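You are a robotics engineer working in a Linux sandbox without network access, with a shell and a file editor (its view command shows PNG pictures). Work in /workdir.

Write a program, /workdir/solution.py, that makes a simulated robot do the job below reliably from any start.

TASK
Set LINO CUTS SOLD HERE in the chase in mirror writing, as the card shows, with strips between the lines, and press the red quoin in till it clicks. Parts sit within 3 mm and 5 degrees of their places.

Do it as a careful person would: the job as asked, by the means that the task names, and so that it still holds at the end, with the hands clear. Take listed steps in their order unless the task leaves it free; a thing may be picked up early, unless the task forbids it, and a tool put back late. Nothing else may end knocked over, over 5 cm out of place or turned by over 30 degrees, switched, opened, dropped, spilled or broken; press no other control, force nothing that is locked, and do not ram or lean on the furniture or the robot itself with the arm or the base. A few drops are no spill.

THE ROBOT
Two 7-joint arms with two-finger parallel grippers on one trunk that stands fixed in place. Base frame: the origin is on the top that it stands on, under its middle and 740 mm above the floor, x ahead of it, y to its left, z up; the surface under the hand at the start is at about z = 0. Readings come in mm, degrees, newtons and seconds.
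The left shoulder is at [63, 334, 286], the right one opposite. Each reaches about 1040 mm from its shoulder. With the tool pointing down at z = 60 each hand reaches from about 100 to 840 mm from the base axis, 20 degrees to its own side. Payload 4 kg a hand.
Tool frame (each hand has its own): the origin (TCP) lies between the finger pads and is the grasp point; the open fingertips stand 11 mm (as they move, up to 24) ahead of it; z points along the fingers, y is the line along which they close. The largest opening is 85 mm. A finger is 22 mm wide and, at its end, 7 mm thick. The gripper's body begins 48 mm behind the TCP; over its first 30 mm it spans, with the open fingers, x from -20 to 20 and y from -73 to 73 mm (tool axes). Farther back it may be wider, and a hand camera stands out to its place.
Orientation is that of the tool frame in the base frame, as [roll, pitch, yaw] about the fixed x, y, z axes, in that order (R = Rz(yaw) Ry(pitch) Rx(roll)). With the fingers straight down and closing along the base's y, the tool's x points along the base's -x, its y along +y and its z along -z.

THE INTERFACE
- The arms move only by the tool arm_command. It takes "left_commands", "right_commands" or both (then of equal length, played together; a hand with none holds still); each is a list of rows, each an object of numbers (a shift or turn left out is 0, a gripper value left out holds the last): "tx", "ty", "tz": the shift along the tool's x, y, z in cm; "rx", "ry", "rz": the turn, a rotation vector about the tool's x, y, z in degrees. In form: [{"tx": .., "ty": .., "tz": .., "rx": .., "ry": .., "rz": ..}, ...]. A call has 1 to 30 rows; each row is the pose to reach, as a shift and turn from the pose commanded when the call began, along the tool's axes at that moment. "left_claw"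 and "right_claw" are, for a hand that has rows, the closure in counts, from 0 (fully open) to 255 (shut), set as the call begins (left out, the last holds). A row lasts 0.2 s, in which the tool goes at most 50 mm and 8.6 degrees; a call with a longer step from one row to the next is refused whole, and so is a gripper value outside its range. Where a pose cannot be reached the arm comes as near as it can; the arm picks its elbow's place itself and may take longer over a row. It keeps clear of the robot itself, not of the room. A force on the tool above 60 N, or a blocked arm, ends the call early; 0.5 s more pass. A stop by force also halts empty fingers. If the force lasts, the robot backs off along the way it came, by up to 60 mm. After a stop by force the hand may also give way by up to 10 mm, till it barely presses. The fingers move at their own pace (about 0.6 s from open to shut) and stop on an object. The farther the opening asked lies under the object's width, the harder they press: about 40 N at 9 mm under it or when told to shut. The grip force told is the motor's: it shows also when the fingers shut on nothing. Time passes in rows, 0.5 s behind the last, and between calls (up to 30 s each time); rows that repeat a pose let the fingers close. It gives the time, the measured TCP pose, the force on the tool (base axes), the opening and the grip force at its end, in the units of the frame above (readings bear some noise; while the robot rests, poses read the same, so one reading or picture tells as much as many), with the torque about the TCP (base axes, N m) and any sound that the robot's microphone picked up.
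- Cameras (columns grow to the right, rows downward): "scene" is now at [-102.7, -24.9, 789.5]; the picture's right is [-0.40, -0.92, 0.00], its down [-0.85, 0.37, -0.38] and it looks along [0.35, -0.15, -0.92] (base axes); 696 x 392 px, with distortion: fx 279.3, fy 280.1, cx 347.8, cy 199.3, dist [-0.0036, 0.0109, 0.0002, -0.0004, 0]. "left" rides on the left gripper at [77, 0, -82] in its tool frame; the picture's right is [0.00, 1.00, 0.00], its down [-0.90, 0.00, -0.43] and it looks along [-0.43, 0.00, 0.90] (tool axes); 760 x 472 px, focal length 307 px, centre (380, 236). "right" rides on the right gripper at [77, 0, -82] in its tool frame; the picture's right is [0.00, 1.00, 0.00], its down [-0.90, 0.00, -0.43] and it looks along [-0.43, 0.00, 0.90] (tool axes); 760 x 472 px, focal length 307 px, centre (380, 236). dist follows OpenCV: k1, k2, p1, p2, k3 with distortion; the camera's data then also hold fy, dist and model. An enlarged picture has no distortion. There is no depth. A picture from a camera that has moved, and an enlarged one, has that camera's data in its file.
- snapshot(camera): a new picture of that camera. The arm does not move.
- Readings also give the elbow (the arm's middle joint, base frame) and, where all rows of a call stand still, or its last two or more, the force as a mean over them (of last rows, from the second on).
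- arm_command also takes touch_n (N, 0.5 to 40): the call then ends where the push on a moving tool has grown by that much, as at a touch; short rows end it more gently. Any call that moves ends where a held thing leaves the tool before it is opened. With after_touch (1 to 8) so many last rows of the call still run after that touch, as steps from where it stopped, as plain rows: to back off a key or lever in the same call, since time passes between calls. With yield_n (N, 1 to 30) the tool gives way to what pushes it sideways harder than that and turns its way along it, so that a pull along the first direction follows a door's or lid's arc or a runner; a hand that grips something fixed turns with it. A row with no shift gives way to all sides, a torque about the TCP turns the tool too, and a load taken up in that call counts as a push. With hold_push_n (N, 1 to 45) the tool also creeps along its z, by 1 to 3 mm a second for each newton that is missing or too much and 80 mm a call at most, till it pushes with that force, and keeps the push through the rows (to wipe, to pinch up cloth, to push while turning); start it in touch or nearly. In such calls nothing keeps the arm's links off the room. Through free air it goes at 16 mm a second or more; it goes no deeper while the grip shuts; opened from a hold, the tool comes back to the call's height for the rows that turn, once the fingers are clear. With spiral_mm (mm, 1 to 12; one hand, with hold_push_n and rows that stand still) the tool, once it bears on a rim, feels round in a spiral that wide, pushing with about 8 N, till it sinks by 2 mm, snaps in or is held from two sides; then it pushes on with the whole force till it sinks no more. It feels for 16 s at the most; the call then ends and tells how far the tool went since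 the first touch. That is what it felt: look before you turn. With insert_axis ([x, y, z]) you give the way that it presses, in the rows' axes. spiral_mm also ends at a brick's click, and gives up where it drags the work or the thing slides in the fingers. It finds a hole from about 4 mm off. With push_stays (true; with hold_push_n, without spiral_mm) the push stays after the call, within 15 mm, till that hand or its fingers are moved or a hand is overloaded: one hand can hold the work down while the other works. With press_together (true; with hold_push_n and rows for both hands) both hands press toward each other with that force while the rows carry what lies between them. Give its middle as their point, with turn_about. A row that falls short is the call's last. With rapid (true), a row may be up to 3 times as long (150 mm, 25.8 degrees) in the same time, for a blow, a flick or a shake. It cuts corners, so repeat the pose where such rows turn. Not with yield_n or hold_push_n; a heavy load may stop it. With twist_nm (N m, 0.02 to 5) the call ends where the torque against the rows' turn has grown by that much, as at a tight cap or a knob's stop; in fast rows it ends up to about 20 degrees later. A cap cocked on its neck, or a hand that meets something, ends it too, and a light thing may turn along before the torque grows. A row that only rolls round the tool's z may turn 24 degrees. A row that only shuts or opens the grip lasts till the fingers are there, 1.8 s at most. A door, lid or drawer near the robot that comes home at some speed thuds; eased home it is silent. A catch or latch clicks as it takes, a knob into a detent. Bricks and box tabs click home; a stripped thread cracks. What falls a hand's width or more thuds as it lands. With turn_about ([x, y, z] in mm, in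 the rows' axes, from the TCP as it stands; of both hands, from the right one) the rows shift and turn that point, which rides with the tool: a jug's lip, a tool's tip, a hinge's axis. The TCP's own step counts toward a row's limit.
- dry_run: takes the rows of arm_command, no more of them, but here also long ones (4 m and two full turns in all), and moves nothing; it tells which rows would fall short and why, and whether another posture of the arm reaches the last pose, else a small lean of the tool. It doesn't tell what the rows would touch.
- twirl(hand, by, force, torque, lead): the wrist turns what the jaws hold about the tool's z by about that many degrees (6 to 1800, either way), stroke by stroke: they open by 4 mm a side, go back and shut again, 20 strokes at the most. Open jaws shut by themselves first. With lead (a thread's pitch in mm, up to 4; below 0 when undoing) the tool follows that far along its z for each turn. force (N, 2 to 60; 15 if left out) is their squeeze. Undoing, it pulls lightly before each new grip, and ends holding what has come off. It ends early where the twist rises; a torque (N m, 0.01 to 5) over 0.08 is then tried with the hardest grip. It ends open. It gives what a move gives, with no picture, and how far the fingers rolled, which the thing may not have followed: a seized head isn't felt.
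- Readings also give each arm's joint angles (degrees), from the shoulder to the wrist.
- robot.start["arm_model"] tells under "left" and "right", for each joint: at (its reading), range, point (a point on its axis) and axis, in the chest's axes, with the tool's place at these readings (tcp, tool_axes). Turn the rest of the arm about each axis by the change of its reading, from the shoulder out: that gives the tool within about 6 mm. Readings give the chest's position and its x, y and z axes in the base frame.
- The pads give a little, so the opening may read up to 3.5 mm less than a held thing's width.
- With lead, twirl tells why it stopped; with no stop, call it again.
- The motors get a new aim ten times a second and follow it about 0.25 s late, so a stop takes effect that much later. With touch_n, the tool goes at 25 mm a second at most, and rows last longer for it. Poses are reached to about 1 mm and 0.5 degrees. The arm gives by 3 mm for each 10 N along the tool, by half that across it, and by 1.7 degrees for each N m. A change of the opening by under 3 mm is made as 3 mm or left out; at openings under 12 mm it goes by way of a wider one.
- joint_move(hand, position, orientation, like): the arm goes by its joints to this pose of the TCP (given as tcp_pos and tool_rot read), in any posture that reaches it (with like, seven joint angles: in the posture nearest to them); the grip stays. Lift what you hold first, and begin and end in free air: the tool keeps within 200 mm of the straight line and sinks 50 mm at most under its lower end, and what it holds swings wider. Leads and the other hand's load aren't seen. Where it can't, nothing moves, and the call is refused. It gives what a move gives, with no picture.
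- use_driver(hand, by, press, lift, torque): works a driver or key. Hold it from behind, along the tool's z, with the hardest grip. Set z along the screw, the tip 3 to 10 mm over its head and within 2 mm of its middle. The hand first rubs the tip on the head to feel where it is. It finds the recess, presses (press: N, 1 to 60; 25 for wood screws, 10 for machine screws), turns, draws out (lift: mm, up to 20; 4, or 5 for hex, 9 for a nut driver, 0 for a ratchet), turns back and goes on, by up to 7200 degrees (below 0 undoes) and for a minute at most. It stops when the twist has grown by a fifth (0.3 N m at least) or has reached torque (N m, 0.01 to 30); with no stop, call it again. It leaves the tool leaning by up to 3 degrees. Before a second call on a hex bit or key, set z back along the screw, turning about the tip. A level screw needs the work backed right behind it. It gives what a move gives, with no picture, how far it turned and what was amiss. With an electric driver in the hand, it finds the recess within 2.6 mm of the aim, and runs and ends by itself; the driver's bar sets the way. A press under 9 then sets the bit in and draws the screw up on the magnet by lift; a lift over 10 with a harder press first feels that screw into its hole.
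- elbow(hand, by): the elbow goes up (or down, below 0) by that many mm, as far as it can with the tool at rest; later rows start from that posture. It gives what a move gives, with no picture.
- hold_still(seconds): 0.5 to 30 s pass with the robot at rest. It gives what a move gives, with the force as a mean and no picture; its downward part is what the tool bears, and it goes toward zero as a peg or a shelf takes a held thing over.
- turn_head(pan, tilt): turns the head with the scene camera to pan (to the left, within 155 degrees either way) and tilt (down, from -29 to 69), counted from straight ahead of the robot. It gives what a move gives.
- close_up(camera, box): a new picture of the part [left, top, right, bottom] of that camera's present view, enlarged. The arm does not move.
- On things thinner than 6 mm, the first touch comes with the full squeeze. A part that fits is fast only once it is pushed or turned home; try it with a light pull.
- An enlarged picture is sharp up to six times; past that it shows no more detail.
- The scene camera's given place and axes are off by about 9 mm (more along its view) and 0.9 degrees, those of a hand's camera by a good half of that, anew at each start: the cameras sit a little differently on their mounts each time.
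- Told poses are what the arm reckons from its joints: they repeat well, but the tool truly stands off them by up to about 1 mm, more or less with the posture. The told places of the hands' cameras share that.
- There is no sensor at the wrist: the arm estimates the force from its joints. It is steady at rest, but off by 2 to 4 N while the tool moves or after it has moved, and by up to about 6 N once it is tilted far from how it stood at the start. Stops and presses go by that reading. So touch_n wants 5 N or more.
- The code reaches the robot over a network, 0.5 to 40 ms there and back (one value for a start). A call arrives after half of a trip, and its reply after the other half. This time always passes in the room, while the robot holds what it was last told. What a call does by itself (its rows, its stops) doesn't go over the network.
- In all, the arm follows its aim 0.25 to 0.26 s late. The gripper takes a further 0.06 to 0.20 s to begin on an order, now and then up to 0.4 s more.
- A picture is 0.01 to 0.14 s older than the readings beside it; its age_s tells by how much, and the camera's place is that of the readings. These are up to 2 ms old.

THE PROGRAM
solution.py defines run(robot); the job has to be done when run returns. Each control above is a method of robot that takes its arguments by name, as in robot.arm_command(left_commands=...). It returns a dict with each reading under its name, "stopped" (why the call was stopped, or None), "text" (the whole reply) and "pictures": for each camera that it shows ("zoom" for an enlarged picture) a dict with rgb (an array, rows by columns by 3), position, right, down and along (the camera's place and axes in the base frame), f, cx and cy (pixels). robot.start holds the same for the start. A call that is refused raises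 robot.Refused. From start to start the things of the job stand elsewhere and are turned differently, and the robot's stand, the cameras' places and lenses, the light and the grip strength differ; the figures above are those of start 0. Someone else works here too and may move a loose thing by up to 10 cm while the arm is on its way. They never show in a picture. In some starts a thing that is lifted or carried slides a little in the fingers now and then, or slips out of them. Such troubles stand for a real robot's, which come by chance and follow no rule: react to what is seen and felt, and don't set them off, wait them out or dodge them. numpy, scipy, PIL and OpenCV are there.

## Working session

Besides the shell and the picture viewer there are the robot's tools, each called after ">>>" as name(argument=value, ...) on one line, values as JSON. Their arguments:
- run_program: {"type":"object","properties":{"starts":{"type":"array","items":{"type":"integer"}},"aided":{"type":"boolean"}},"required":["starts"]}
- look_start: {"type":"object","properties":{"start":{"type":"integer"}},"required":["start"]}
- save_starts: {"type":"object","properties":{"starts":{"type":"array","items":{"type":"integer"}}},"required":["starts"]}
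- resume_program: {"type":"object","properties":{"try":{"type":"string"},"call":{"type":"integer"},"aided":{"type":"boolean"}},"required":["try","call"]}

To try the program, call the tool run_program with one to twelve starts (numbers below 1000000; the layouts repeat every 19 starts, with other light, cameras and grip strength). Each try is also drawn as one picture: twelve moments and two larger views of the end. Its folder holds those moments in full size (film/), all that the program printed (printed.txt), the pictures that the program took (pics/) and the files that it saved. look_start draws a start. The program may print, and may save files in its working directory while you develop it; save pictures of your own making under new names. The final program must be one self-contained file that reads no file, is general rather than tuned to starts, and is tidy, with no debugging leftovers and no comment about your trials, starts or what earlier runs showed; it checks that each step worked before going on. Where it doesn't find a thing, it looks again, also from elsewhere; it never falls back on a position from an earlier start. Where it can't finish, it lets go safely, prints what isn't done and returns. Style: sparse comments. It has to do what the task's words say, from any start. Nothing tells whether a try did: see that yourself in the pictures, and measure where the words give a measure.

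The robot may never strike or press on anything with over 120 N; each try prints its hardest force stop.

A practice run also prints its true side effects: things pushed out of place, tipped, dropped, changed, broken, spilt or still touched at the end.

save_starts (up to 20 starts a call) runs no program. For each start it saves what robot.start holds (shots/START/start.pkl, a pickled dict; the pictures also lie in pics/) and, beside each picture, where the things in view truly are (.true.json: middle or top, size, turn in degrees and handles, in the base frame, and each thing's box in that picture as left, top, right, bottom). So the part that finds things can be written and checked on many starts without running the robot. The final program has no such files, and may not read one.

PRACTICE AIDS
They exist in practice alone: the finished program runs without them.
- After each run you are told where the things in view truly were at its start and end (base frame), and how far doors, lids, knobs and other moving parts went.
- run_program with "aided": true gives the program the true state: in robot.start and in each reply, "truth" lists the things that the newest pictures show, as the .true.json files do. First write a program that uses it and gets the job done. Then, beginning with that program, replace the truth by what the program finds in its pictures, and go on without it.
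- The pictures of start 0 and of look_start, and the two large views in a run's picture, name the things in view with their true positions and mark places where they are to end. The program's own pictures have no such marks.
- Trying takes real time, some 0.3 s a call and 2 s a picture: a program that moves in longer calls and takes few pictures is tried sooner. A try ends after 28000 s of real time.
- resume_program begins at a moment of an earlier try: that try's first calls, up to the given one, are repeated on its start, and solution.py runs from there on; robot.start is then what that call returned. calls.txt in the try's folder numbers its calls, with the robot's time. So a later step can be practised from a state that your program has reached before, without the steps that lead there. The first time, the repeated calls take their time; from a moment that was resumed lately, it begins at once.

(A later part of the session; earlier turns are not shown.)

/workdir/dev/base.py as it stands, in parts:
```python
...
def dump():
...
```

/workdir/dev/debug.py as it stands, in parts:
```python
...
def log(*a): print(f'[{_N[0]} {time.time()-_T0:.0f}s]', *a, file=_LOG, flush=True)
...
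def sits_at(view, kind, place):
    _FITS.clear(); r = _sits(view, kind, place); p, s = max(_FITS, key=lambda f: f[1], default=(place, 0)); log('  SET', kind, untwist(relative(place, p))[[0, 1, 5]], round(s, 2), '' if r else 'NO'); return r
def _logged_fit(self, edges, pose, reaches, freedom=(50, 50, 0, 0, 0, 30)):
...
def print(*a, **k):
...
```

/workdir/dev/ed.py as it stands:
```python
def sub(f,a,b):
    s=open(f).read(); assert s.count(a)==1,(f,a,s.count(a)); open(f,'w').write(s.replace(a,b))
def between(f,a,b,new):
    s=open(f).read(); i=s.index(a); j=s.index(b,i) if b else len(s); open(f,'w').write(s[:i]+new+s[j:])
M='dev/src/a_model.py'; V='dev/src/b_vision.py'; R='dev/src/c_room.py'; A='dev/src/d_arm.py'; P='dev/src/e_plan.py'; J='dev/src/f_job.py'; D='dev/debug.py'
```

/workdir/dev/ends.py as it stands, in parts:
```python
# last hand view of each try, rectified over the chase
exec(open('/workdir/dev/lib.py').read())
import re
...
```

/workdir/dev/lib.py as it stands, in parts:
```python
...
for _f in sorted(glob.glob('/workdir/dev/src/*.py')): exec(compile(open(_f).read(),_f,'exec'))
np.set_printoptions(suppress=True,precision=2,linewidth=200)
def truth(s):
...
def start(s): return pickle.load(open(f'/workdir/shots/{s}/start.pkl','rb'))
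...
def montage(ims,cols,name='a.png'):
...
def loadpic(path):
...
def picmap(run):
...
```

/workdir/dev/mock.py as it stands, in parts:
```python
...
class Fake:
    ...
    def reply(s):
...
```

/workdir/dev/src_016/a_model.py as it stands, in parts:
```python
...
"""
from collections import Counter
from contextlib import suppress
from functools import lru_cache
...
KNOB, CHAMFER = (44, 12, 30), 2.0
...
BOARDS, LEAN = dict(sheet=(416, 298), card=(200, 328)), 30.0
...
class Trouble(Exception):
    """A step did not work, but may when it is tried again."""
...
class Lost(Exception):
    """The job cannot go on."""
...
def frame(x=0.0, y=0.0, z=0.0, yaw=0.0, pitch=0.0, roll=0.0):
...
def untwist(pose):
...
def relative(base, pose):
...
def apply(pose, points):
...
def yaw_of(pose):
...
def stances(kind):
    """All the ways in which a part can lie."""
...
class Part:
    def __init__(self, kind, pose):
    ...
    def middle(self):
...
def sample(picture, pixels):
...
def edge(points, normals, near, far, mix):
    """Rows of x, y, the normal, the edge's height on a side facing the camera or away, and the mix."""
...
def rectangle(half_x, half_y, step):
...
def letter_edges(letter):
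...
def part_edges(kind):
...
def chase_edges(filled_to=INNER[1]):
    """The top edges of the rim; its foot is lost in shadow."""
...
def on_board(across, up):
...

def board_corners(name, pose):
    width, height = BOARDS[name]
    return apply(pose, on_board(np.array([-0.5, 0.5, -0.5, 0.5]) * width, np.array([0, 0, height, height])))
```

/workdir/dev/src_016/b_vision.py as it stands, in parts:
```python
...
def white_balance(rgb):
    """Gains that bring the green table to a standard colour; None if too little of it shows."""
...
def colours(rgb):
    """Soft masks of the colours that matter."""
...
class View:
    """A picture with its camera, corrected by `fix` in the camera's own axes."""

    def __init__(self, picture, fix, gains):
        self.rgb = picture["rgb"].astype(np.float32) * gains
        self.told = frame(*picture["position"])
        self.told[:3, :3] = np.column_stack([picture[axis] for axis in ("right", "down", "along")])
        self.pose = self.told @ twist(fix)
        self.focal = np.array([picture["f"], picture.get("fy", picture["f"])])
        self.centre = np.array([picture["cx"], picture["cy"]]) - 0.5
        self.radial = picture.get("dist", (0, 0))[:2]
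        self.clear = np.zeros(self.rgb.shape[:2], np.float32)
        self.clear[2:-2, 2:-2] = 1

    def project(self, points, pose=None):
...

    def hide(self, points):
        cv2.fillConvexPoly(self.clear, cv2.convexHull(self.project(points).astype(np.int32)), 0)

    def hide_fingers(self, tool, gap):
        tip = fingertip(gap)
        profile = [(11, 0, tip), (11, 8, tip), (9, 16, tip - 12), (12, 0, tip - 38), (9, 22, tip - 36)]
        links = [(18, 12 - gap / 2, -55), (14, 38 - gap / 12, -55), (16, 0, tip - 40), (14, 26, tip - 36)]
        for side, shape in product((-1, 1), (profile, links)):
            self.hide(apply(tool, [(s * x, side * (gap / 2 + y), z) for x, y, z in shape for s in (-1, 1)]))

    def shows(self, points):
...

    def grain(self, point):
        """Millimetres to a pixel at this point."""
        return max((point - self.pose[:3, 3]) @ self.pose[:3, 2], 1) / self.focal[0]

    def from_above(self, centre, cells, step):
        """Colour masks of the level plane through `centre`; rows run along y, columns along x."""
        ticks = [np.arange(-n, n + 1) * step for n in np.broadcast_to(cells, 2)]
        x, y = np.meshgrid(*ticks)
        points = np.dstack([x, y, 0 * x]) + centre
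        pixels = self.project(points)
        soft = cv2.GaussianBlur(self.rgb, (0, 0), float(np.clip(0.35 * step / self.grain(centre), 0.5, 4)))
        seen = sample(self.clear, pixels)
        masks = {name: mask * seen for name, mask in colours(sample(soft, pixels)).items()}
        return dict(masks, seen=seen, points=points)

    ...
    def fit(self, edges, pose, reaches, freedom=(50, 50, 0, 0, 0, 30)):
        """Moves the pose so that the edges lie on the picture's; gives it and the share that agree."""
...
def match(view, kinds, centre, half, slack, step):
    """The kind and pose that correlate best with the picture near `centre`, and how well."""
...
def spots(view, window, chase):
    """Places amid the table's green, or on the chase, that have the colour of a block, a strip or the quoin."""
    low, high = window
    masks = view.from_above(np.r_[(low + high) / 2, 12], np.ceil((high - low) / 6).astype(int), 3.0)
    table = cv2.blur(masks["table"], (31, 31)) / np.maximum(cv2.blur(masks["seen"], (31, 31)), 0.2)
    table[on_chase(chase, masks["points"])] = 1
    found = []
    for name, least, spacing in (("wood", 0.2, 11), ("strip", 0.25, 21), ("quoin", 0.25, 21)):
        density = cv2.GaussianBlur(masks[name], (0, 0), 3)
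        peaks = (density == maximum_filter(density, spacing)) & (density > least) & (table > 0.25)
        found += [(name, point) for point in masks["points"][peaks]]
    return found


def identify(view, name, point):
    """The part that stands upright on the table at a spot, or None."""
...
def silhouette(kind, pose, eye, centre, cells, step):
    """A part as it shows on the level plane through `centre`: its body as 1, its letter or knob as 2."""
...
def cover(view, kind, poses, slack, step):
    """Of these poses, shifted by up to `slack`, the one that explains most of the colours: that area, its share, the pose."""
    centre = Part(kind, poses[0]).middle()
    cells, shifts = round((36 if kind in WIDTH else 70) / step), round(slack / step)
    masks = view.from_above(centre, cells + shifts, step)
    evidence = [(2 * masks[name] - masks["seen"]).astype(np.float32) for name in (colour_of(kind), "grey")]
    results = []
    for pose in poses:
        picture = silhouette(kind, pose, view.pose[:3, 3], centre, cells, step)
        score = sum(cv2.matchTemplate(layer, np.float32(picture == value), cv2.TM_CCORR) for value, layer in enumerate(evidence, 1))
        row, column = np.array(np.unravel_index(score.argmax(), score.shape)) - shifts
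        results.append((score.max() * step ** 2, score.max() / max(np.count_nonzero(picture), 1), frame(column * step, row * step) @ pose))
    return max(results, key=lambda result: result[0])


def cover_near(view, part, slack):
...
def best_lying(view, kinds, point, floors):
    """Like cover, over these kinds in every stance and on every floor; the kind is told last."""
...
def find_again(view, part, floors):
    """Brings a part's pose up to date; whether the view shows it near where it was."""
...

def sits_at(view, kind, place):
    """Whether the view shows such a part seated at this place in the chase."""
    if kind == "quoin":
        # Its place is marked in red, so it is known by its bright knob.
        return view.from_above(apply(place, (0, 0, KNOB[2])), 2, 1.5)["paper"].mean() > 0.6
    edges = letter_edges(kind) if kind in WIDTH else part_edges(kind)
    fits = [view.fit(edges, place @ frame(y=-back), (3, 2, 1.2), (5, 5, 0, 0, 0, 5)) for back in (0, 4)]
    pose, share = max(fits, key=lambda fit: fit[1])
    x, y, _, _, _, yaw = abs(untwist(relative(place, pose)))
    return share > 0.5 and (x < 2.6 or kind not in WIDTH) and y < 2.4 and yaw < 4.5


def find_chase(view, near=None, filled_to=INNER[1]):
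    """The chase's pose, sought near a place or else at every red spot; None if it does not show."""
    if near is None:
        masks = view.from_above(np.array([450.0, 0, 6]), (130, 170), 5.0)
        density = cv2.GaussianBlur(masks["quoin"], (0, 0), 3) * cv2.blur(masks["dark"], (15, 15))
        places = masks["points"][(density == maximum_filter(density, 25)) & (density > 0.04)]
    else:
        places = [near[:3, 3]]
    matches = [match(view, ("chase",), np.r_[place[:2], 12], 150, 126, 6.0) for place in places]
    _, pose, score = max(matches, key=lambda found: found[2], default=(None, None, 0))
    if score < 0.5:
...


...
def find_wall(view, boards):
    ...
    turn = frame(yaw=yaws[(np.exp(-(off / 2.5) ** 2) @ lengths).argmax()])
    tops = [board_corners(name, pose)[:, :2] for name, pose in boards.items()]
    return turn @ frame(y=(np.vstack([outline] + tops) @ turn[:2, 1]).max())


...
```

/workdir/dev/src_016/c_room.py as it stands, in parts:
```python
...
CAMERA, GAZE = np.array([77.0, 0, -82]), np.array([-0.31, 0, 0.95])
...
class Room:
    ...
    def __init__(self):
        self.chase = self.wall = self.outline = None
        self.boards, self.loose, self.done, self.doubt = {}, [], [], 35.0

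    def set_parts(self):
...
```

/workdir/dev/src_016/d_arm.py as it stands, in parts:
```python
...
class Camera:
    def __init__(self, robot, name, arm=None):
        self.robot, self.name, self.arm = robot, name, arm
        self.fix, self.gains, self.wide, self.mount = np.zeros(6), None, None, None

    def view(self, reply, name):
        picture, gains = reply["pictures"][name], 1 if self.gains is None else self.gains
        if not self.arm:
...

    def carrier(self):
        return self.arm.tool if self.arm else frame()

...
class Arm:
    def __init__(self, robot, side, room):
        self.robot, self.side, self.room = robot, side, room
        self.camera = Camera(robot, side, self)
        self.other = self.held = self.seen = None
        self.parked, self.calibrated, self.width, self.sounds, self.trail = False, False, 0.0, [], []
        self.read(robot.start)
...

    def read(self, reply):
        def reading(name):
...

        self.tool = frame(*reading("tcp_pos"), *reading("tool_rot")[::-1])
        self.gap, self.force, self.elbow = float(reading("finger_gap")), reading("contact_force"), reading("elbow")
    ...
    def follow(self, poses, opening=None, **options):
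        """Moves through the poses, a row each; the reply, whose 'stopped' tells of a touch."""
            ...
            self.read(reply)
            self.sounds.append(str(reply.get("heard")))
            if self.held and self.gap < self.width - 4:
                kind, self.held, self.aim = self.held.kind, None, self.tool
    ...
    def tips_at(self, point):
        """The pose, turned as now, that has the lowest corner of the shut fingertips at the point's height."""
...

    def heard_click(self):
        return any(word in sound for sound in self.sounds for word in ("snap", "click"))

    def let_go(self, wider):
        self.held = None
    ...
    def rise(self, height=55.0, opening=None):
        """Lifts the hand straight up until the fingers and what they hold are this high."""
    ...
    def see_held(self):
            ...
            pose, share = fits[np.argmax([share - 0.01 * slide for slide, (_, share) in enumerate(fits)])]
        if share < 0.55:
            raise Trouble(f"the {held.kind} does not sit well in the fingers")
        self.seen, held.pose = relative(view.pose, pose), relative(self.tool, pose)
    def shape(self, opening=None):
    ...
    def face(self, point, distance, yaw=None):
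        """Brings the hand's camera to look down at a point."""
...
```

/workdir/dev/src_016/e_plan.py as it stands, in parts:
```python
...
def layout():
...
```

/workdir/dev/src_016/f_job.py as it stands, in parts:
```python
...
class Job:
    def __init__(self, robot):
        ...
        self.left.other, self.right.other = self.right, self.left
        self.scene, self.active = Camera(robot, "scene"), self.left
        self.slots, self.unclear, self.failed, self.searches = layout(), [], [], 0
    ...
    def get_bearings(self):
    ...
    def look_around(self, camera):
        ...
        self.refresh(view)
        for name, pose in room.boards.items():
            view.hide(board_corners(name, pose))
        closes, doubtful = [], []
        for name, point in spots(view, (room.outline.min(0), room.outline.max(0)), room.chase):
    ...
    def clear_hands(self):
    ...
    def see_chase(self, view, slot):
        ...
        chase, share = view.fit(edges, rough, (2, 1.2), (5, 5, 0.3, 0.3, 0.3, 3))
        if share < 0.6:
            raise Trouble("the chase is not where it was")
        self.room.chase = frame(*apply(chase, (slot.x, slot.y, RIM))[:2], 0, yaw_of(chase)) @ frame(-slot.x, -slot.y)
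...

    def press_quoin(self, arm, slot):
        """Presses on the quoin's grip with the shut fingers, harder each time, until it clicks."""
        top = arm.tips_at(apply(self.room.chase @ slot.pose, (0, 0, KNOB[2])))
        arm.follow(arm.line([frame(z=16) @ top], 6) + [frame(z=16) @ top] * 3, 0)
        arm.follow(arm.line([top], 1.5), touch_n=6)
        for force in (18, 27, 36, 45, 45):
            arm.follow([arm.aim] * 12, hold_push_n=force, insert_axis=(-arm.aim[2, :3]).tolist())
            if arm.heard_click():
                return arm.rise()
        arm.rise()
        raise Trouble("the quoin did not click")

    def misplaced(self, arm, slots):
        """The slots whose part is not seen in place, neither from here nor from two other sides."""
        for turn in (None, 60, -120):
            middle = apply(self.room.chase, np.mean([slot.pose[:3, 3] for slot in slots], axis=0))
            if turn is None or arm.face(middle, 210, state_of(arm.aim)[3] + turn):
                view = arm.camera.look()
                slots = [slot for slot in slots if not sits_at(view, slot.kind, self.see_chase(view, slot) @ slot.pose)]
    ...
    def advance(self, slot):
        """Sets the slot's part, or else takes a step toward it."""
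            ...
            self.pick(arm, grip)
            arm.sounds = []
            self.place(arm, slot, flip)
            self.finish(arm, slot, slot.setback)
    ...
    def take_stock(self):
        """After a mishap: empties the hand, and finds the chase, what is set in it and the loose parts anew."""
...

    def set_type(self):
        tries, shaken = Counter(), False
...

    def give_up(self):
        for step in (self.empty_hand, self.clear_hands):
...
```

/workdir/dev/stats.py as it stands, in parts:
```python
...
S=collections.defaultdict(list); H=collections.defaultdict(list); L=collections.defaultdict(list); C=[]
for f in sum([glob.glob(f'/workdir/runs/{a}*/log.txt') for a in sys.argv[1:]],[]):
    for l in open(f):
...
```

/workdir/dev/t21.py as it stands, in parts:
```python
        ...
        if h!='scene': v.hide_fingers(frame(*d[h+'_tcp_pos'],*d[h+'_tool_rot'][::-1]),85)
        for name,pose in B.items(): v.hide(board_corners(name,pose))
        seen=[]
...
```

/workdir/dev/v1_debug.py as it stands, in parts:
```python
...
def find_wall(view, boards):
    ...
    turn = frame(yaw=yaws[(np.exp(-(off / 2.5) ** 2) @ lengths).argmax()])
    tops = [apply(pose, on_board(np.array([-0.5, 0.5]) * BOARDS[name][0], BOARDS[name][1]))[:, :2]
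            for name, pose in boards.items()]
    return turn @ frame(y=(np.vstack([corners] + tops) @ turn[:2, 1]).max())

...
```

```bash
cd /workdir; cat > dev/t24.py <<'E'
# mean picture of each letter's face, posed by the block's own outline
exec(open('/workdir/dev/lib.py').read())
import re,collections
acc=collections.defaultdict(list)
g=np.arange(-170,171)/10; x,y=np.meshgrid(g,g[::-1])
for run in sorted(glob.glob('/workdir/runs/016_*')):
    M=picmap(run.split('/')[-1]); L=open(run+'/log.txt').read()
    fix={m[0]:None for m in re.findall(r'calibrate_hand (left|right)',L)}
    for side,f in re.findall(r'calibrate_hand (left|right)\n(?:.*\n)*?.*calibrate_hand -> \[(.*?)\]',L): fix[side]=np.array(f.split(),float)
    for side,kind,call,pose in re.findall(r'approach (left|right) (\w) .*\n(?:.*    .*\n)*\[(\d+) \d+s\] approach -> True \[(.*?)\]',L):
        X,Y,Z,yaw=map(float,pose.split())
        if Z>1: continue
        p=loadpic(M[int(call)]); gn=white_balance(p['rgb']); v=View(p,fix[side],1 if gn is None else gn)
        P,sh=v.fit(edge(*rectangle(WIDTH[kind]/2,15,1.0),0,20,OFF_WOOD),frame(X,Y,0,yaw),(2,1,0.7))
        if sh<0.6: continue
        im=sample(v.rgb,v.project(apply(P,np.dstack([x,y,0*x+FACE]))))
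        acc[kind]+=[im]+([im[::-1,::-1]] if kind in SYMMETRIC else [])
ims=[]; MEAN={}
for k in sorted(acc):
    a=np.array(acc[k]); wood=np.percentile(a[...,0]-a[...,2],75,axis=0); MEAN[k]=wood
    im=cv2.cvtColor(np.clip(wood*2,0,255).astype(np.uint8),cv2.COLOR_GRAY2BGR)
    for px,py in letter_edges(k)[:,:2]: cv2.circle(im,(round(170+px*10),round(170-py*10)),1,(0,0,255),-1)
    cv2.putText(im,f'{k} {len(a)}',(4,14),0,0.5,(0,255,255),1); ims.append(im)
montage(ims,4); pickle.dump(MEAN,open('/workdir/dev/mean.pkl','wb'))
E
python3 dev/t24.py
```

```text
(no output)
```

View /workdir/pics/a.png

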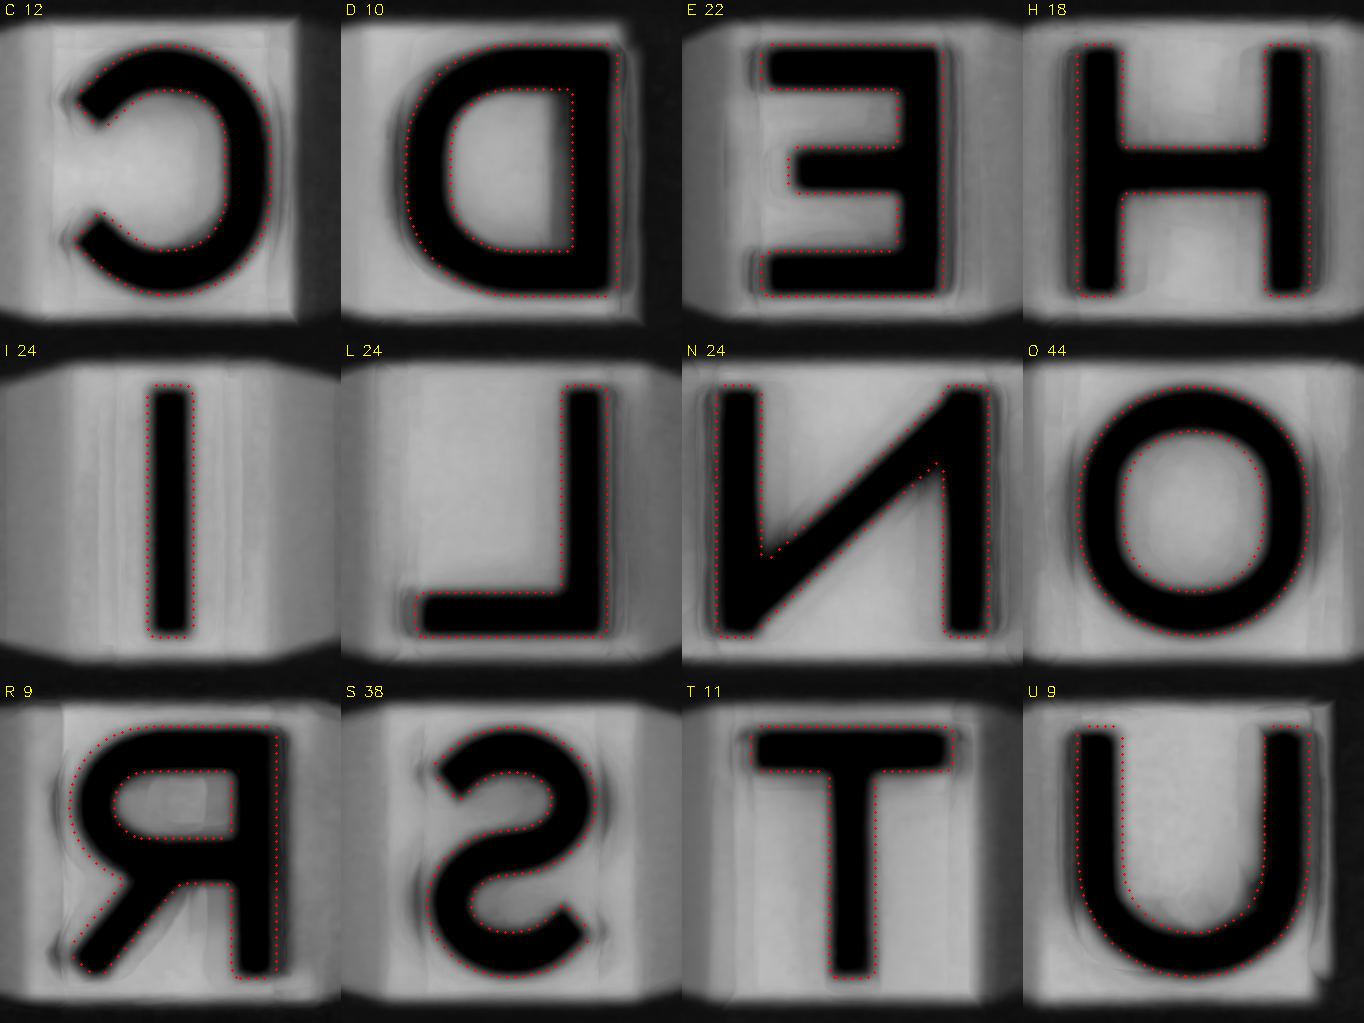

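```bash
cd /workdir; grep -B2 -A1 joint_move runs/016_start1/log.txt | cut -c1-200;  awk -F'[][ ]' '$2>=141 && $2<=163' runs/016_start1/log.txt | cut -c1-200; python3 dev/p.py 2 1 016/1:150,152,155,160,111,112
```

```text
[431 593s]     l 11  [165.9, 716.2, 380.5] [-179.9, 0.2, 75.1] F [-1.4, 0.4, 0.0] gap 38.1 q [ 53 -26 100  81  25  94 -24] 
[432 594s]     elbow [ 66 -15 130  81  12  89 -10] [166.0, 716.1, 380.6] 
[433 598s]     joint_move [-69  12   7  80  -1  88   1] [164.1, 716.0, 380.1] 
[434 601s]     r 19 {'right_claw': 94} [522.6, -300.9, 217.5] [179.8, 0.5, 44.5] F [-1.2, 2.9, 1.3] gap 54.0 q [ 8 26  6 90 -2 64 43] 
--
[455 633s]     r 14  [165.5, -717.0, 379.2] [180.0, 0.0, -75.1] F [-0.4, 2.4, -1.0] gap 38.1 q [ 52 -37  84  81  37 101 -37] 
[456 634s]     elbow [ 64 -16 128  81  12  89 -10] [165.9, -717.0, 379.7] 
[457 638s]     joint_move [-70  12   6  80  -1  88   1] [163.8, -716.7, 380.2] 
[458 640s] approach right E [136.5 275.5   0.  -54.4] tool [141. 269.  31. 126.  16.  12.] open 54
--
[496 702s]     r 13  [164.2, -716.6, 379.1] [179.8, 0.1, -75.0] F [-0.7, 2.4, 0.2] gap 38.1 q [ 52 -31  92  81  32  97 -31] 
[497 703s]     elbow [ 65 -15 130  81  12  89  -9] [164.5, -716.3, 379.3] 
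[498 706s]     joint_move [-71  12   6  80  -1  88   1] [164.1, -716.7, 380.4] 
[499 709s] approach right quoin [ 361.5 -305.    11.    36. ] tool [ 382. -334.   30.  126.   24.   18.] open 68
[141 184s]   HELD later strip [-0.17  0.09  0.27 -0.    0.06  0.09] [0.97, 0.97, 0.91, 0.85, 0.85, 0.84, 0.47, 0.46]
[142 184s]     l 3  [300.8, 92.6, 60.5] [179.9, -0.8, -88.5] F [-0.4, 3.3, -1.1] gap 15.9 q [ 48  29   5 126  -7  25  52] 
[143 188s]     l 20 {'touch_n': 12} [301.2, 95.5, 34.6] [180.0, -0.6, -88.6] F [0.5, 0.4, 0.3] gap 15.9 q [ 46  33   4 128  -8  20  52] 
[144 189s]     l 3 {'left_claw': 184} [301.1, 95.8, 34.3] [180.0, -0.6, -88.6] F [0.2, 1.1, -0.1] gap 24.1 q [ 46  33   4 128  -8  20  52] 
[145 190s]     l 4  [301.1, 95.7, 66.5] [180.0, -0.6, -88.6] F [-0.9, 1.4, -2.5] gap 24.1 q [ 49  28   7 126  -8  26  53] 
[146 191s]     l 5 {'left_claw': 255} [322.1, 96.0, 58.4] [180.0, -0.6, -88.6] F [-1.7, 0.9, 0.5] gap 0.0 q [ 46  30   6 124  -8  26  55] 
[147 193s]     l 14 {'touch_n': 10} [301.8, 95.9, 37.6] [180.0, -0.6, -88.7] F [1.3, 0.4, -2.4] gap 0.0 q [ 47  32   5 128  -9  20  54] 
[148 196s]     l 10 {'touch_n': 8} [295.5, 95.2, 37.8] [-179.7, -0.7, -88.6] F [5.9, 1.5, -2.5] gap 0.0 q [ 48  32   5 128  -9  19  53] 
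[149 198s]     l 11 {'touch_n': 25} [302.8, 95.5, 79.4] [-180.0, -0.7, -88.6] F [-1.5, 1.8, -3.6] gap 0.0 q [ 48  26   6 126  -7  28  52] 
[150 198s]   SET strip [-0.   -3.98  1.63] 0.63 NO
[151 200s]     l 11 {'left_claw': 1} [270.8, 101.2, 123.9] [180.0, -0.1, -28.7] F [-0.7, 2.5, -1.4] gap 85.1 q [ 68  18  27 127 -13  37  -4] 
[152 201s]   SET strip [-1.44 -4.71  0.18] 0.51 NO
[153 203s]     l 11 {'left_claw': 1} [296.3, 109.7, 120.3] [173.5, -4.9, -94.8] F [-1.0, 1.1, -2.3] gap 85.1 q [ 40  21   6 123 -15  41  72] 
[154 204s]     l 10 {'left_claw': 1} [318.3, 117.0, 116.1] [-179.9, -15.1, -148.5] F [-2.5, 1.0, -0.9] gap 85.1 q [ 20  26 -10 118 -13  45 129] 
[155 205s]   SET strip [ 0.06 -0.61  0.03] 0.5 NO
[156 206s]     l 12  [300.8, 96.0, 81.1] [-179.8, -0.8, -88.7] F [0.0, 3.0, 0.3] gap 85.1 q [ 55  26  15 126 -14  29  60] 
[157 207s]     l 7 {'left_claw': 255} [322.4, 96.5, 58.6] [179.9, -0.8, -88.7] F [-2.5, 1.9, -1.1] gap 0.0 q [ 50  30  12 124 -15  27  63] 
[158 209s]     l 14 {'touch_n': 10} [301.4, 95.7, 37.4] [179.9, -0.8, -88.8] F [1.3, 2.8, -0.1] gap 0.0 q [ 51  32  10 128 -17  21  62] 
[159 210s]     l 9 {'touch_n': 8} [295.3, 96.3, 37.5] [-179.9, -0.9, -88.7] F [4.2, 2.1, -0.5] gap 0.0 q [ 52  32  10 129 -17  20  62] 
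[160 213s]     l 11 {'touch_n': 25} [303.0, 96.1, 80.0] [179.9, -0.9, -88.7] F [-2.4, 0.6, -3.0] gap 0.0 q [ 53  26  13 126 -13  29  59] 
[161 213s]   SET strip [-0.02  1.47 -0.06] 0.64 
[161 213s] fetch C
[162 215s]     l 13  [404.9, 441.4, 236.7] [179.6, -0.2, -50.3] F [-0.4, 0.6, -1.5] gap 0.0 q [ 14  14  40 108 -10  62  80] 
[163 217s]     l 13  [164.3, 715.8, 381.0] [179.8, -0.1, -15.2] F [1.2, 0.8, -1.2] gap 0.0 q [-30  17  62  81 -15  91 107] 
```

View /workdir/pics/a.png

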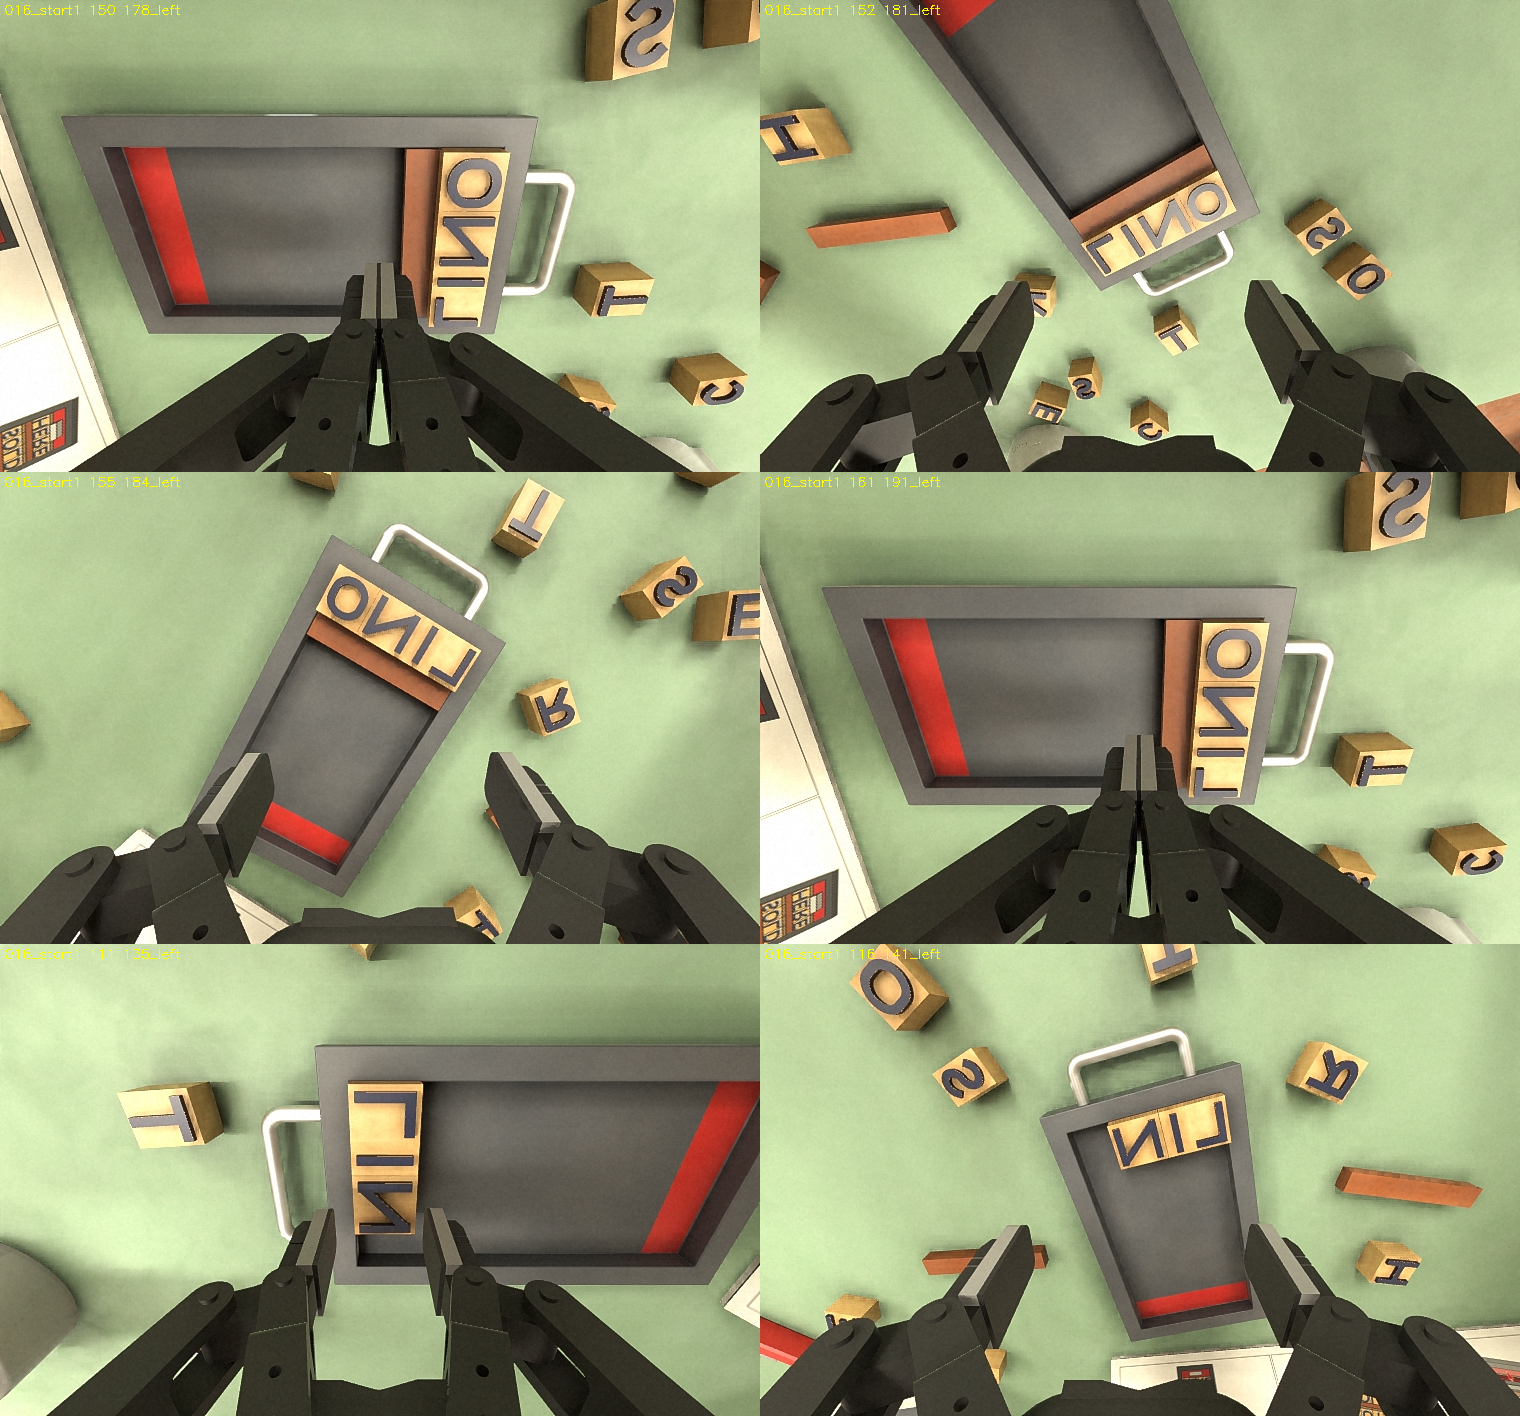

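```bash
cd /workdir; cat > dev/t25.py <<'E'
exec(open('/workdir/dev/lib.py').read())
import re
def share(v,colour,points):
    seen=v.shows(points)
    return colours(sample(v.rgb,v.project(points)))[colour][seen].mean() if seen.mean()>0.3 else np.nan
for run in sorted(glob.glob('/workdir/runs/016_*')):
    M=picmap(run.split('/')[-1]); L=open(run+'/log.txt').read(); s=int(run.split('start')[1])
    ch=[x for k,x in truth(s) if k=='chase'][0]@frame(y=-16.3)
    fix={}
    for side,f in re.findall(r'calibrate_hand (left|right)\n(?:.*\n)*?.*calibrate_hand -> \[(.*?)\]',L): fix[side]=np.array(f.split(),float)
    k=-1; slots=[x for x in layout() if x.kind=='strip']; last=None
    for line in L.splitlines():
        if 'place strip' in line: k+=1
        m=re.match(r'\[\d+ \d+s\]     ([lr]) \d+ .*?\[(.*?)\] \[(.*?)\] F .* gap ([\d.]+)',line)
        if m: last=m
        m=re.match(r'\[(\d+) \d+s\]   SET strip (.*)',line)
        if not m: continue
        f=M[int(m[1])]; side='left' if 'left' in f else 'right'; p=loadpic(f); g=white_balance(p['rgb']); v=View(p,fix[side],1 if g is None else g)
        v.hide_fingers(frame(*eval(last[2]),*eval(last[3])[::-1]),float(last[4]))
        e=chase_edges(slots[k].y+8); c=v.fit(e,v.fit(e,ch,(6,3))[0],(2,1.2),(5,5,.3,.3,.3,3))[0]
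        band=lambda y,z: apply(c@slots[k].pose,[(x,y,z) for x in range(-40,41,2)])
        print(s,m[1],'top',[round(float(share(v,'strip',band(y,12))),2) for y in (-5,0)],'front',[round(float(max(share(v,'grey',band(-8-d,z)) for z in (0,12))),2) for d in (-2,-1,0,1,2,3)],m[2])
E
python3 dev/t25.py
```

```text
0 194 top [1.0, 1.0] front [0.0, 0.0, 0.1, 1.0, 1.0, 1.0] [-1.32  0.1  -0.03] 0.98 
0 280 top [1.0, 1.0] front [0.0, 0.0, 0.32, 1.0, 1.0, 1.0] [-1.22  0.14  0.07] 1.0 
0 404 top [1.0, 1.0] front [0.0, 0.0, 0.0, 1.0, 1.0, 1.0] [-1.76 -0.12  0.08] 0.91 
1 150 top [1.0, 1.0] front [0.0, 0.0, 0.0, 0.61, 1.0, 1.0] [-0.   -3.98  1.63] 0.63 NO
1 152 top [1.0, 1.0] front [0.0, 0.0, 0.03, 0.82, 0.99, 1.0] [-1.44 -4.71  0.18] 0.51 NO
1 155 top [1.0, 1.0] front [0.0, 0.0, 0.0, 0.0, 0.78, 1.0] [ 0.06 -0.61  0.03] 0.5 NO
1 161 top [1.0, 1.0] front [0.0, 0.0, 0.0, 0.65, 1.0, 1.0] [-0.02  1.47 -0.06] 0.64 
1 287 top [1.0, 1.0] front [0.0, 0.0, 0.0, 0.0, 0.93, 0.98] [-1.72  1.22 -0.32] 0.59 
1 396 top [1.0, 1.0] front [0.0, 0.0, 0.0, 0.0, 0.83, 1.0] [-0.03  0.9  -0.03] 0.64 
13 170 top [1.0, 1.0] front [0.0, 0.0, 0.45, 1.0, 1.0, 1.0] [ 1.31  0.01 -0.13] 1.0 
13 286 top [1.0, 1.0] front [0.0, 0.0, 0.1, 1.0, 1.0, 1.0] [ 1.3  -0.01 -0.11] 1.0 
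13 440 top [1.0, 1.0] front [0.0, 0.0, 0.12, 1.0, 1.0, 1.0] [-1.69  0.2   0.08] 1.0 
17 204 top [1.0, 1.0] front [0.0, 0.0, 0.75, 1.0, 1.0, 1.0] [ 0.75  0.16 -0.11] 0.97 
17 317 top [1.0, 1.0] front [0.0, 0.0, 0.22, 1.0, 1.0, 1.0] [ 0.75  0.01 -0.16] 0.85 
17 449 top [1.0, 1.0] front [0.0, 0.0, 0.01, 1.0, 1.0, 1.0] [-1.79  0.01  0.02] 1.0 
2 172 top [1.0, 1.0] front [0.0, 0.0, 0.38, 1.0, 1.0, 1.0] [-1.77  0.15 -0.  ] 1.0 
2 284 top [1.0, 1.0] front [0.0, 0.0, 0.01, 1.0, 1.0, 1.0] [ 0.75 -0.1  -0.01] 1.0 
2 431 top [1.0, 1.0] front [0.0, 0.0, 0.0, 1.0, 1.0, 1.0] [-2.03  0.04 -0.02] 1.0 
3 197 top [1.0, 1.0] front [0.0, 0.0, 0.07, 1.0, 1.0, 1.0] [-1.47  0.04 -0.07] 1.0 
3 287 top [1.0, 1.0] front [0.0, 0.0, 0.01, 1.0, 1.0, 1.0] [-1.35 -0.13  0.03] 0.94 
3 432 top [1.0, 1.0] front [0.0, 0.0, 0.03, 1.0, 1.0, 1.0] [-1.34  0.01  0.02] 0.96 
7 196 top [1.0, 1.0] front [0.0, 0.0, 0.99, 1.0, 1.0, 1.0] [-0.15  0.39 -0.13] 1.0 
7 314 top [1.0, 1.0] front [0.0, 0.0, 0.44, 1.0, 1.0, 1.0] [-0.06  0.11 -0.1 ] 1.0 
7 468 top [1.0, 1.0] front [0.0, 0.0, 0.07, 1.0, 1.0, 1.0] [ 0.01  0.14 -0.05] 1.0 
9 159 top [1.0, 1.0] front [0.0, 0.0, 0.98, 1.0, 1.0, 1.0] [-1.52  0.4   0.05] 1.0 
9 277 top [1.0, 1.0] front [0.0, 0.0, 0.6, 1.0, 1.0, 1.0] [-1.71  0.12  0.14] 1.0 
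9 391 top [1.0, 1.0] front [0.0, 0.0, 0.3, 1.0, 1.0, 1.0] [-1.71  0.04  0.54] 1.0 
```

```bash
cd /workdir; python3 - <<'E'
exec(open('dev/ed.py').read())
sub(M,'from collections import Counter\n','import re\nfrom collections import Counter\n')
# boards masked in every view
sub(V,'''    def __init__(self, picture, fix, gains):
        self.rgb = picture["rgb"].astype(np.float32) * gains
''','''    def __init__(self, picture, fix, gains, boards):
        self.rgb, self.boards = picture["rgb"].astype(np.float32) * gains, boards
''')
between(V,'    def hide(self, points):','    def hide_fingers','')
sub(V,'''            self.hide(apply(tool, [(s * x, side * (gap / 2 + y), z) for x, y, z in shape for s in (-1, 1)]))
''','''            points = apply(tool, [(s * x, side * (gap / 2 + y), z) for x, y, z in shape for s in (-1, 1)])
            cv2.fillConvexPoly(self.clear, cv2.convexHull(self.project(points).astype(np.int32)), 0)
''')
sub(V,'''    def grain(self, point):''','''    def off_boards(self, points):
        """Whether the lines of sight through these points miss the boards, on which the parts are pictured."""
        free = np.ones(points.shape[:-1], bool)
        for name, pose in self.boards.items():
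            inverse = np.linalg.inv(pose @ frame(z=3, roll=-LEAN))
            eye, local = apply(inverse, self.pose[:3, 3]), apply(inverse, points)
            length = eye[1] / (eye[1] - local[..., 1] + 1e-9)
            across, up = (eye[axis] + length * (local[..., axis] - eye[axis]) for axis in (0, 2))
            free &= (length < 0) | (abs(across) > BOARDS[name][0] / 2 + 3) | (up < 0) | (up > BOARDS[name][1])
        return free

    def share(self, colour, points):
        """How much of a colour these points show; none if most of them are hidden."""
        seen = self.shows(points)
        return colours(sample(self.rgb, self.project(points)))[colour][seen].mean() if seen.mean() > 0.3 else 0.0

    def grain(self, point):''')
sub(V,'''    def from_above(self, centre, cells, step):
        """Colour masks of the level plane through `centre`; rows run along y, columns along x."""''','''    def from_above(self, centre, cells, step, with_boards=True):
        """Colour masks of the level plane through `centre`; rows run along y, columns along x."""''')
sub(V,'''        seen = sample(self.clear, pixels)
''','''        seen = sample(self.clear, pixels) * (with_boards or self.off_boards(points))
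''')
sub(V,'np.ceil((high - low) / 6).astype(int), 3.0)','np.ceil((high - low) / 6).astype(int), 3.0, with_boards=False)')
sub(V,'''    masks = view.from_above(centre, cells + shifts, step)
    evidence''','''    masks = view.from_above(centre, cells + shifts, step, with_boards=False)
    evidence''')
between(V,'def sits_at(','def find_chase(','''def sits_at(view, kind, place):
    """Whether the view shows such a part seated at this place in the chase."""
    def band(colour, half, y, z):
        return view.share(colour, apply(place, [(x, y, z) for x in np.linspace(-half, half, 41)])) > 0.6

    if kind == "strip":
        return band("strip", 40, 0, 12) and any(band("grey", 40, -10.5, z) for z in (0, 12))
    if kind == "quoin":
        # Its place is marked in red, so it is known by its bright knob.
        return all(band("paper", 18, y, KNOB[2]) for y in (-2.5, 2.5))
    fits = [view.fit(letter_edges(kind), place @ frame(y=-back), (3, 2, 1.2), (5, 5, 0, 0, 0, 3)) for back in (0, 4)]
    pose, share = max(fits, key=lambda fit: fit[1])
    x, y, _, _, _, yaw = abs(untwist(relative(place, pose)))
    return share > 0.5 and x < 2.6 and y < 2.4 and yaw < (8 if kind in "COS" else 4.5)


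''')
sub(A,'''    def __init__(self, robot, name, arm=None):
        self.robot, self.name, self.arm = robot, name, arm
''','''    def __init__(self, robot, name, room, arm=None):
        self.robot, self.name, self.room, self.arm = robot, name, room, arm
''')
between(A,'        picture, gains = reply["pictures"][name]','    def carrier','''        self.room.listen(reply)
        picture, gains = reply["pictures"][name], 1 if self.gains is None else self.gains
        if not self.arm:
            return View(picture, self.fix, gains, self.room.boards)
        view = View(dict(picture, position=apply(self.arm.tool, CAMERA)), self.fix, gains, self.room.boards)
        view.hide_fingers(self.arm.tool, self.arm.gap)
        return view

''')
sub(A,'Camera(robot, side, self)','Camera(robot, side, room, self)')
sub(J,'Camera(robot, "scene")','Camera(robot, "scene", self.room)')
sub(J,'''        for name, pose in room.boards.items():
            view.hide(board_corners(name, pose))
''','')
between(M,'\n\ndef board_corners','\n\n# ---' if False else None,'') if False else None
sub(M,'''

def board_corners(name, pose):
    width, height = BOARDS[name]
    return apply(pose, on_board(np.array([-0.5, 0.5, -0.5, 0.5]) * width, np.array([0, 0, height, height])))
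''','')
sub(V,'''    tops = [board_corners(name, pose)[:, :2] for name, pose in boards.items()]
''','''    tops = [apply(pose, on_board(np.array([-0.5, 0.5]) * BOARDS[name][0], BOARDS[name][1]))[:, :2]
            for name, pose in boards.items()]
''')
# listening
sub(A,'self.parked, self.calibrated, self.width, self.sounds, self.trail = False, False, 0.0, [], []','self.parked, self.calibrated, self.width, self.trail = False, False, 0.0, []')
sub(A,'''            self.sounds.append(str(reply.get("heard")))
''','')
sub(A,'''        self.tool = frame(*reading("tcp_pos")''','''        self.room.listen(reply)
        self.tool = frame(*reading("tcp_pos")''')
between(A,'    def heard_click','    def let_go','')
sub(J,'''            arm.sounds = []
''','')
sub(R,'''        self.boards, self.loose, self.done, self.doubt = {}, [], [], 35.0
''','''        self.boards, self.loose, self.done, self.doubt, self.locked = {}, [], [], 35.0, False

    def listen(self, reply):
        """A snap tells that the quoin has gone home, a pop that it has come loose again."""
        for sound in re.findall("snap|click|pop", str(reply.get("heard"))):
            self.locked = sound != "pop"
''')
between(J,'    def press_quoin','    def misplaced','''    def press_quoin(self, arm, slot):
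        """Presses on the quoin's knob with the shut fingers, harder each time, until it clicks and stays in."""
        top = arm.tips_at(apply(self.room.chase @ slot.pose, (0, 0, KNOB[2])))
        for _ in range(3):
            arm.follow(arm.line([frame(z=16) @ top], 6) + [frame(z=16) @ top] * 3, 0)
            arm.follow(arm.line([top], 1.5), touch_n=6)
            for force in (18, 27, 36, 45, 45):
                arm.follow([arm.aim] * 12, hold_push_n=force, insert_axis=(-arm.aim[2, :3]).tolist())
                if self.room.locked:
                    break
            # The arm has given under the push, which is eased off slowly.
            arm.follow(arm.line([frame(z=force / 2 + 3) @ arm.aim], force / 30))
            arm.rise()
            if self.room.locked:
                return
        raise Trouble("the quoin does not click in")

''')
sub(A,'        if share < 0.55:\n            raise Trouble(f"the {held.kind} does not sit','        if share < 0.48:\n            raise Trouble(f"the {held.kind} does not sit')
sub(J,'        if share < 0.6:\n            raise Trouble("the chase is not','        if share < 0.5:\n            raise Trouble("the chase is not')
between(J,'    def set_type(self):','    def give_up','''    def inspect(self):
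        """Looks the locked forme over and takes the hands away."""
        room = self.room
        arm = self.face(room.chase[:3, 3], 240) or self.active
        wrong = self.misplaced(arm, [slot for slot in self.slots if slot.kind != "strip"])
        self.clear_hands()
        if not room.locked:
            room.done.remove(self.slots[-1])
            raise Trouble("the quoin has come loose")
        if wrong:
            room.done = [slot for slot in room.done if slot not in wrong]
            raise Lost("not every part is in its place")

    def remaining(self):
        return [slot for slot in self.slots if slot not in self.room.done]

    def work(self):
        tries, ready, shaken = Counter(), False, False
        while True:
            slot = next(iter(self.remaining()), None)
            tries[slot] += 1 if ready else 6
            if tries[slot] > 30:
                raise Lost("too many tries have failed")
            try:
                if not ready:
                    self.get_bearings()
                    tries.clear()
                elif shaken:
                    self.take_stock()
                elif slot:
                    self.room.doubt = 14.0 if tries[slot] == 1 else self.room.doubt
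                    self.advance(slot)
                else:
                    return self.inspect()
                ready, shaken = True, False
            except Trouble as trouble:
                print(f"Trying again: {trouble}.")
                shaken = True

''')
sub(D,"log('  SET', kind, untwist(relative(place, p))[[0, 1, 5]], round(s, 2), '' if r else 'NO')","log('  SET', kind, untwist(relative(place, p))[[0, 1, 5]], round(s, 2), '' if r else 'NO')")
sub('dev/lib.py',"np.set_printoptions","View.__init__.__defaults__=({},)\nnp.set_printoptions")
E
sed -i 's/for name,pose in B.items(): v.hide(board_corners(name,pose))/v.boards=B/' dev/t2[0-3].py
python3 dev/t21.py | grep -E "WRONG|^17"; python3 dev/t23.py | grep -E "^(0|9|13|17) "
cat > dev/t26.py <<'E'
exec(open('/workdir/dev/lib.py').read())
import re
run='016_start17'; M=picmap(run); L=open(f'/workdir/runs/{run}/log.txt').read()
fix=np.array(re.findall(r'calibrate_hand -> \[(.*?)\]',L)[0].split(),float)
B=dict(sheet=frame(488,216,0,0),card=frame(886,194,0,-1))
p=loadpic(M[543]); v=View(p,fix,white_balance(p['rgb']),B); v.hide_fingers(frame(755.4,181.3,77.3,3.8,-49.9,-179.8),26)
q=Part('quoin',frame(773.8,183.4,0,4)); print(find_again(v,q,(0,)),q.pose[:3,3],yaw_of(q.pose))
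print(best_lying(v,['quoin'],q.middle(),(0,))[:2], v.fit(part_edges('quoin'),q.pose,(4,2,1.2))[1])
g=white_balance(loadpic(M[45])['rgb']) if 45 in M else 1
p=loadpic(M[53]); v=View(p,np.array([-1.01,0.47,5.32,-0.79,-0.1,-1.15]),white_balance(p['rgb']),B)
r=identify(v,'quoin',np.array([780,180,12.])); print(r and (r.pose[:3,3],yaw_of(r.pose)), best_lying(v,['quoin'],q.middle(),(0,))[:2])
E
python3 dev/t26.py
```

```text
0 up   scene g3.4 up 1936/0.53 side 1445/0.40 | left g1.4 up 1527/0.55 side 442/0.14 | right g1.1 up 1526/0.62 side 169/0.07 | right g1.3 up 841/0.29 side 1581/0.54 WRONG
3 side scene g3.7 up 867/0.28 side 382/0.12 WRONG | right g0.9 up 251/0.09 side 1975/0.82
17 up   left g1.5 up 659/0.20 side 1394/0.46 WRONG | right g1.5 up 2847/0.57 side 1350/0.28
0 up   left g1.4 up=True 0.55 edge 0.59 d[ 3.2  1.7 -2.3] t0.2 | right g1.1 up=True 0.62 edge 1.00 d[ 0.8  0.7 -0.5] t0.1 | right g1.3 up=False 0.54 edge 0.38  t0.1
9 up   left g1.7 up=True 0.53 edge 0.93 d[3.1 1.9 0.3] t0.1 | right g1.5 up=True 0.55 edge 1.00 d[0.4 3.6 0.5] t0.1
13 up   left g1.6 up=True 0.43 edge 0.82 d[0.9 0.3 0.8] t0.1 | right g1.8 up=True 0.49 edge 0.95 d[ 0.3  2.8 -1. ] t0.1
17 up   left g1.5 up=False 0.46 edge 0.61  t0.1 | right g1.5 up=False 0.57 edge 0.85  t0.1
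True [764.78 178.97   0.  ] 3.1493173502450746
(np.float32(1956.5104), np.float64(0.7854317045269219)) 1.0
None (np.float32(1578.8251), np.float64(0.4974244087089438))
```

```bash
cd /workdir; cat >> dev/t26.py <<'E'
ims=[]
d=start(17); pl=d['pictures']['left']; vl=View(pl,np.zeros(6),white_balance(pl['rgb']),B); pr=d['pictures']['right']; vr=View(pr,np.zeros(6),white_balance(pr['rgb']),B)
for w in (v,vl,vr):
    m=w.from_above(q.middle(),100,1.0,False); im=(np.dstack([m['grey'],m['table'],m['quoin']])*255).clip(0,255).astype(np.uint8)
    ims.append(cv2.resize(sample(w.rgb,w.project(m['points'])).clip(0,255).astype(np.uint8)[::-1,:,::-1],None,fx=2,fy=2))
    for lying in stances('quoin'):
        a,sh,pose=cover_near(w,Part('quoin',cover(w,'quoin',[frame(*q.middle()[:2],0,y)@lying for y in range(0,360,10)],48,2.0)[2]),4)
        s=silhouette('quoin',pose,w.pose[:3,3],q.middle(),100,1.0); j=im.copy()
        for k in (1,2): cv2.drawContours(j,cv2.findContours((s==k).astype(np.uint8),1,1)[0],-1,(255,255,255),1)
        j=cv2.resize(j[::-1],None,fx=2,fy=2); cv2.putText(j,f'{a:.0f} {sh:.2f}',(4,14),0,0.5,(0,255,255),1); ims.append(j)
montage(ims,3)
E
python3 dev/t26.py
```

```text
True [764.78 178.97   0.  ] 3.1493173502450746
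(np.float32(1956.5104), np.float64(0.7854317045269219)) 1.0
None (np.float32(1578.8251), np.float64(0.4974244087089438))
```

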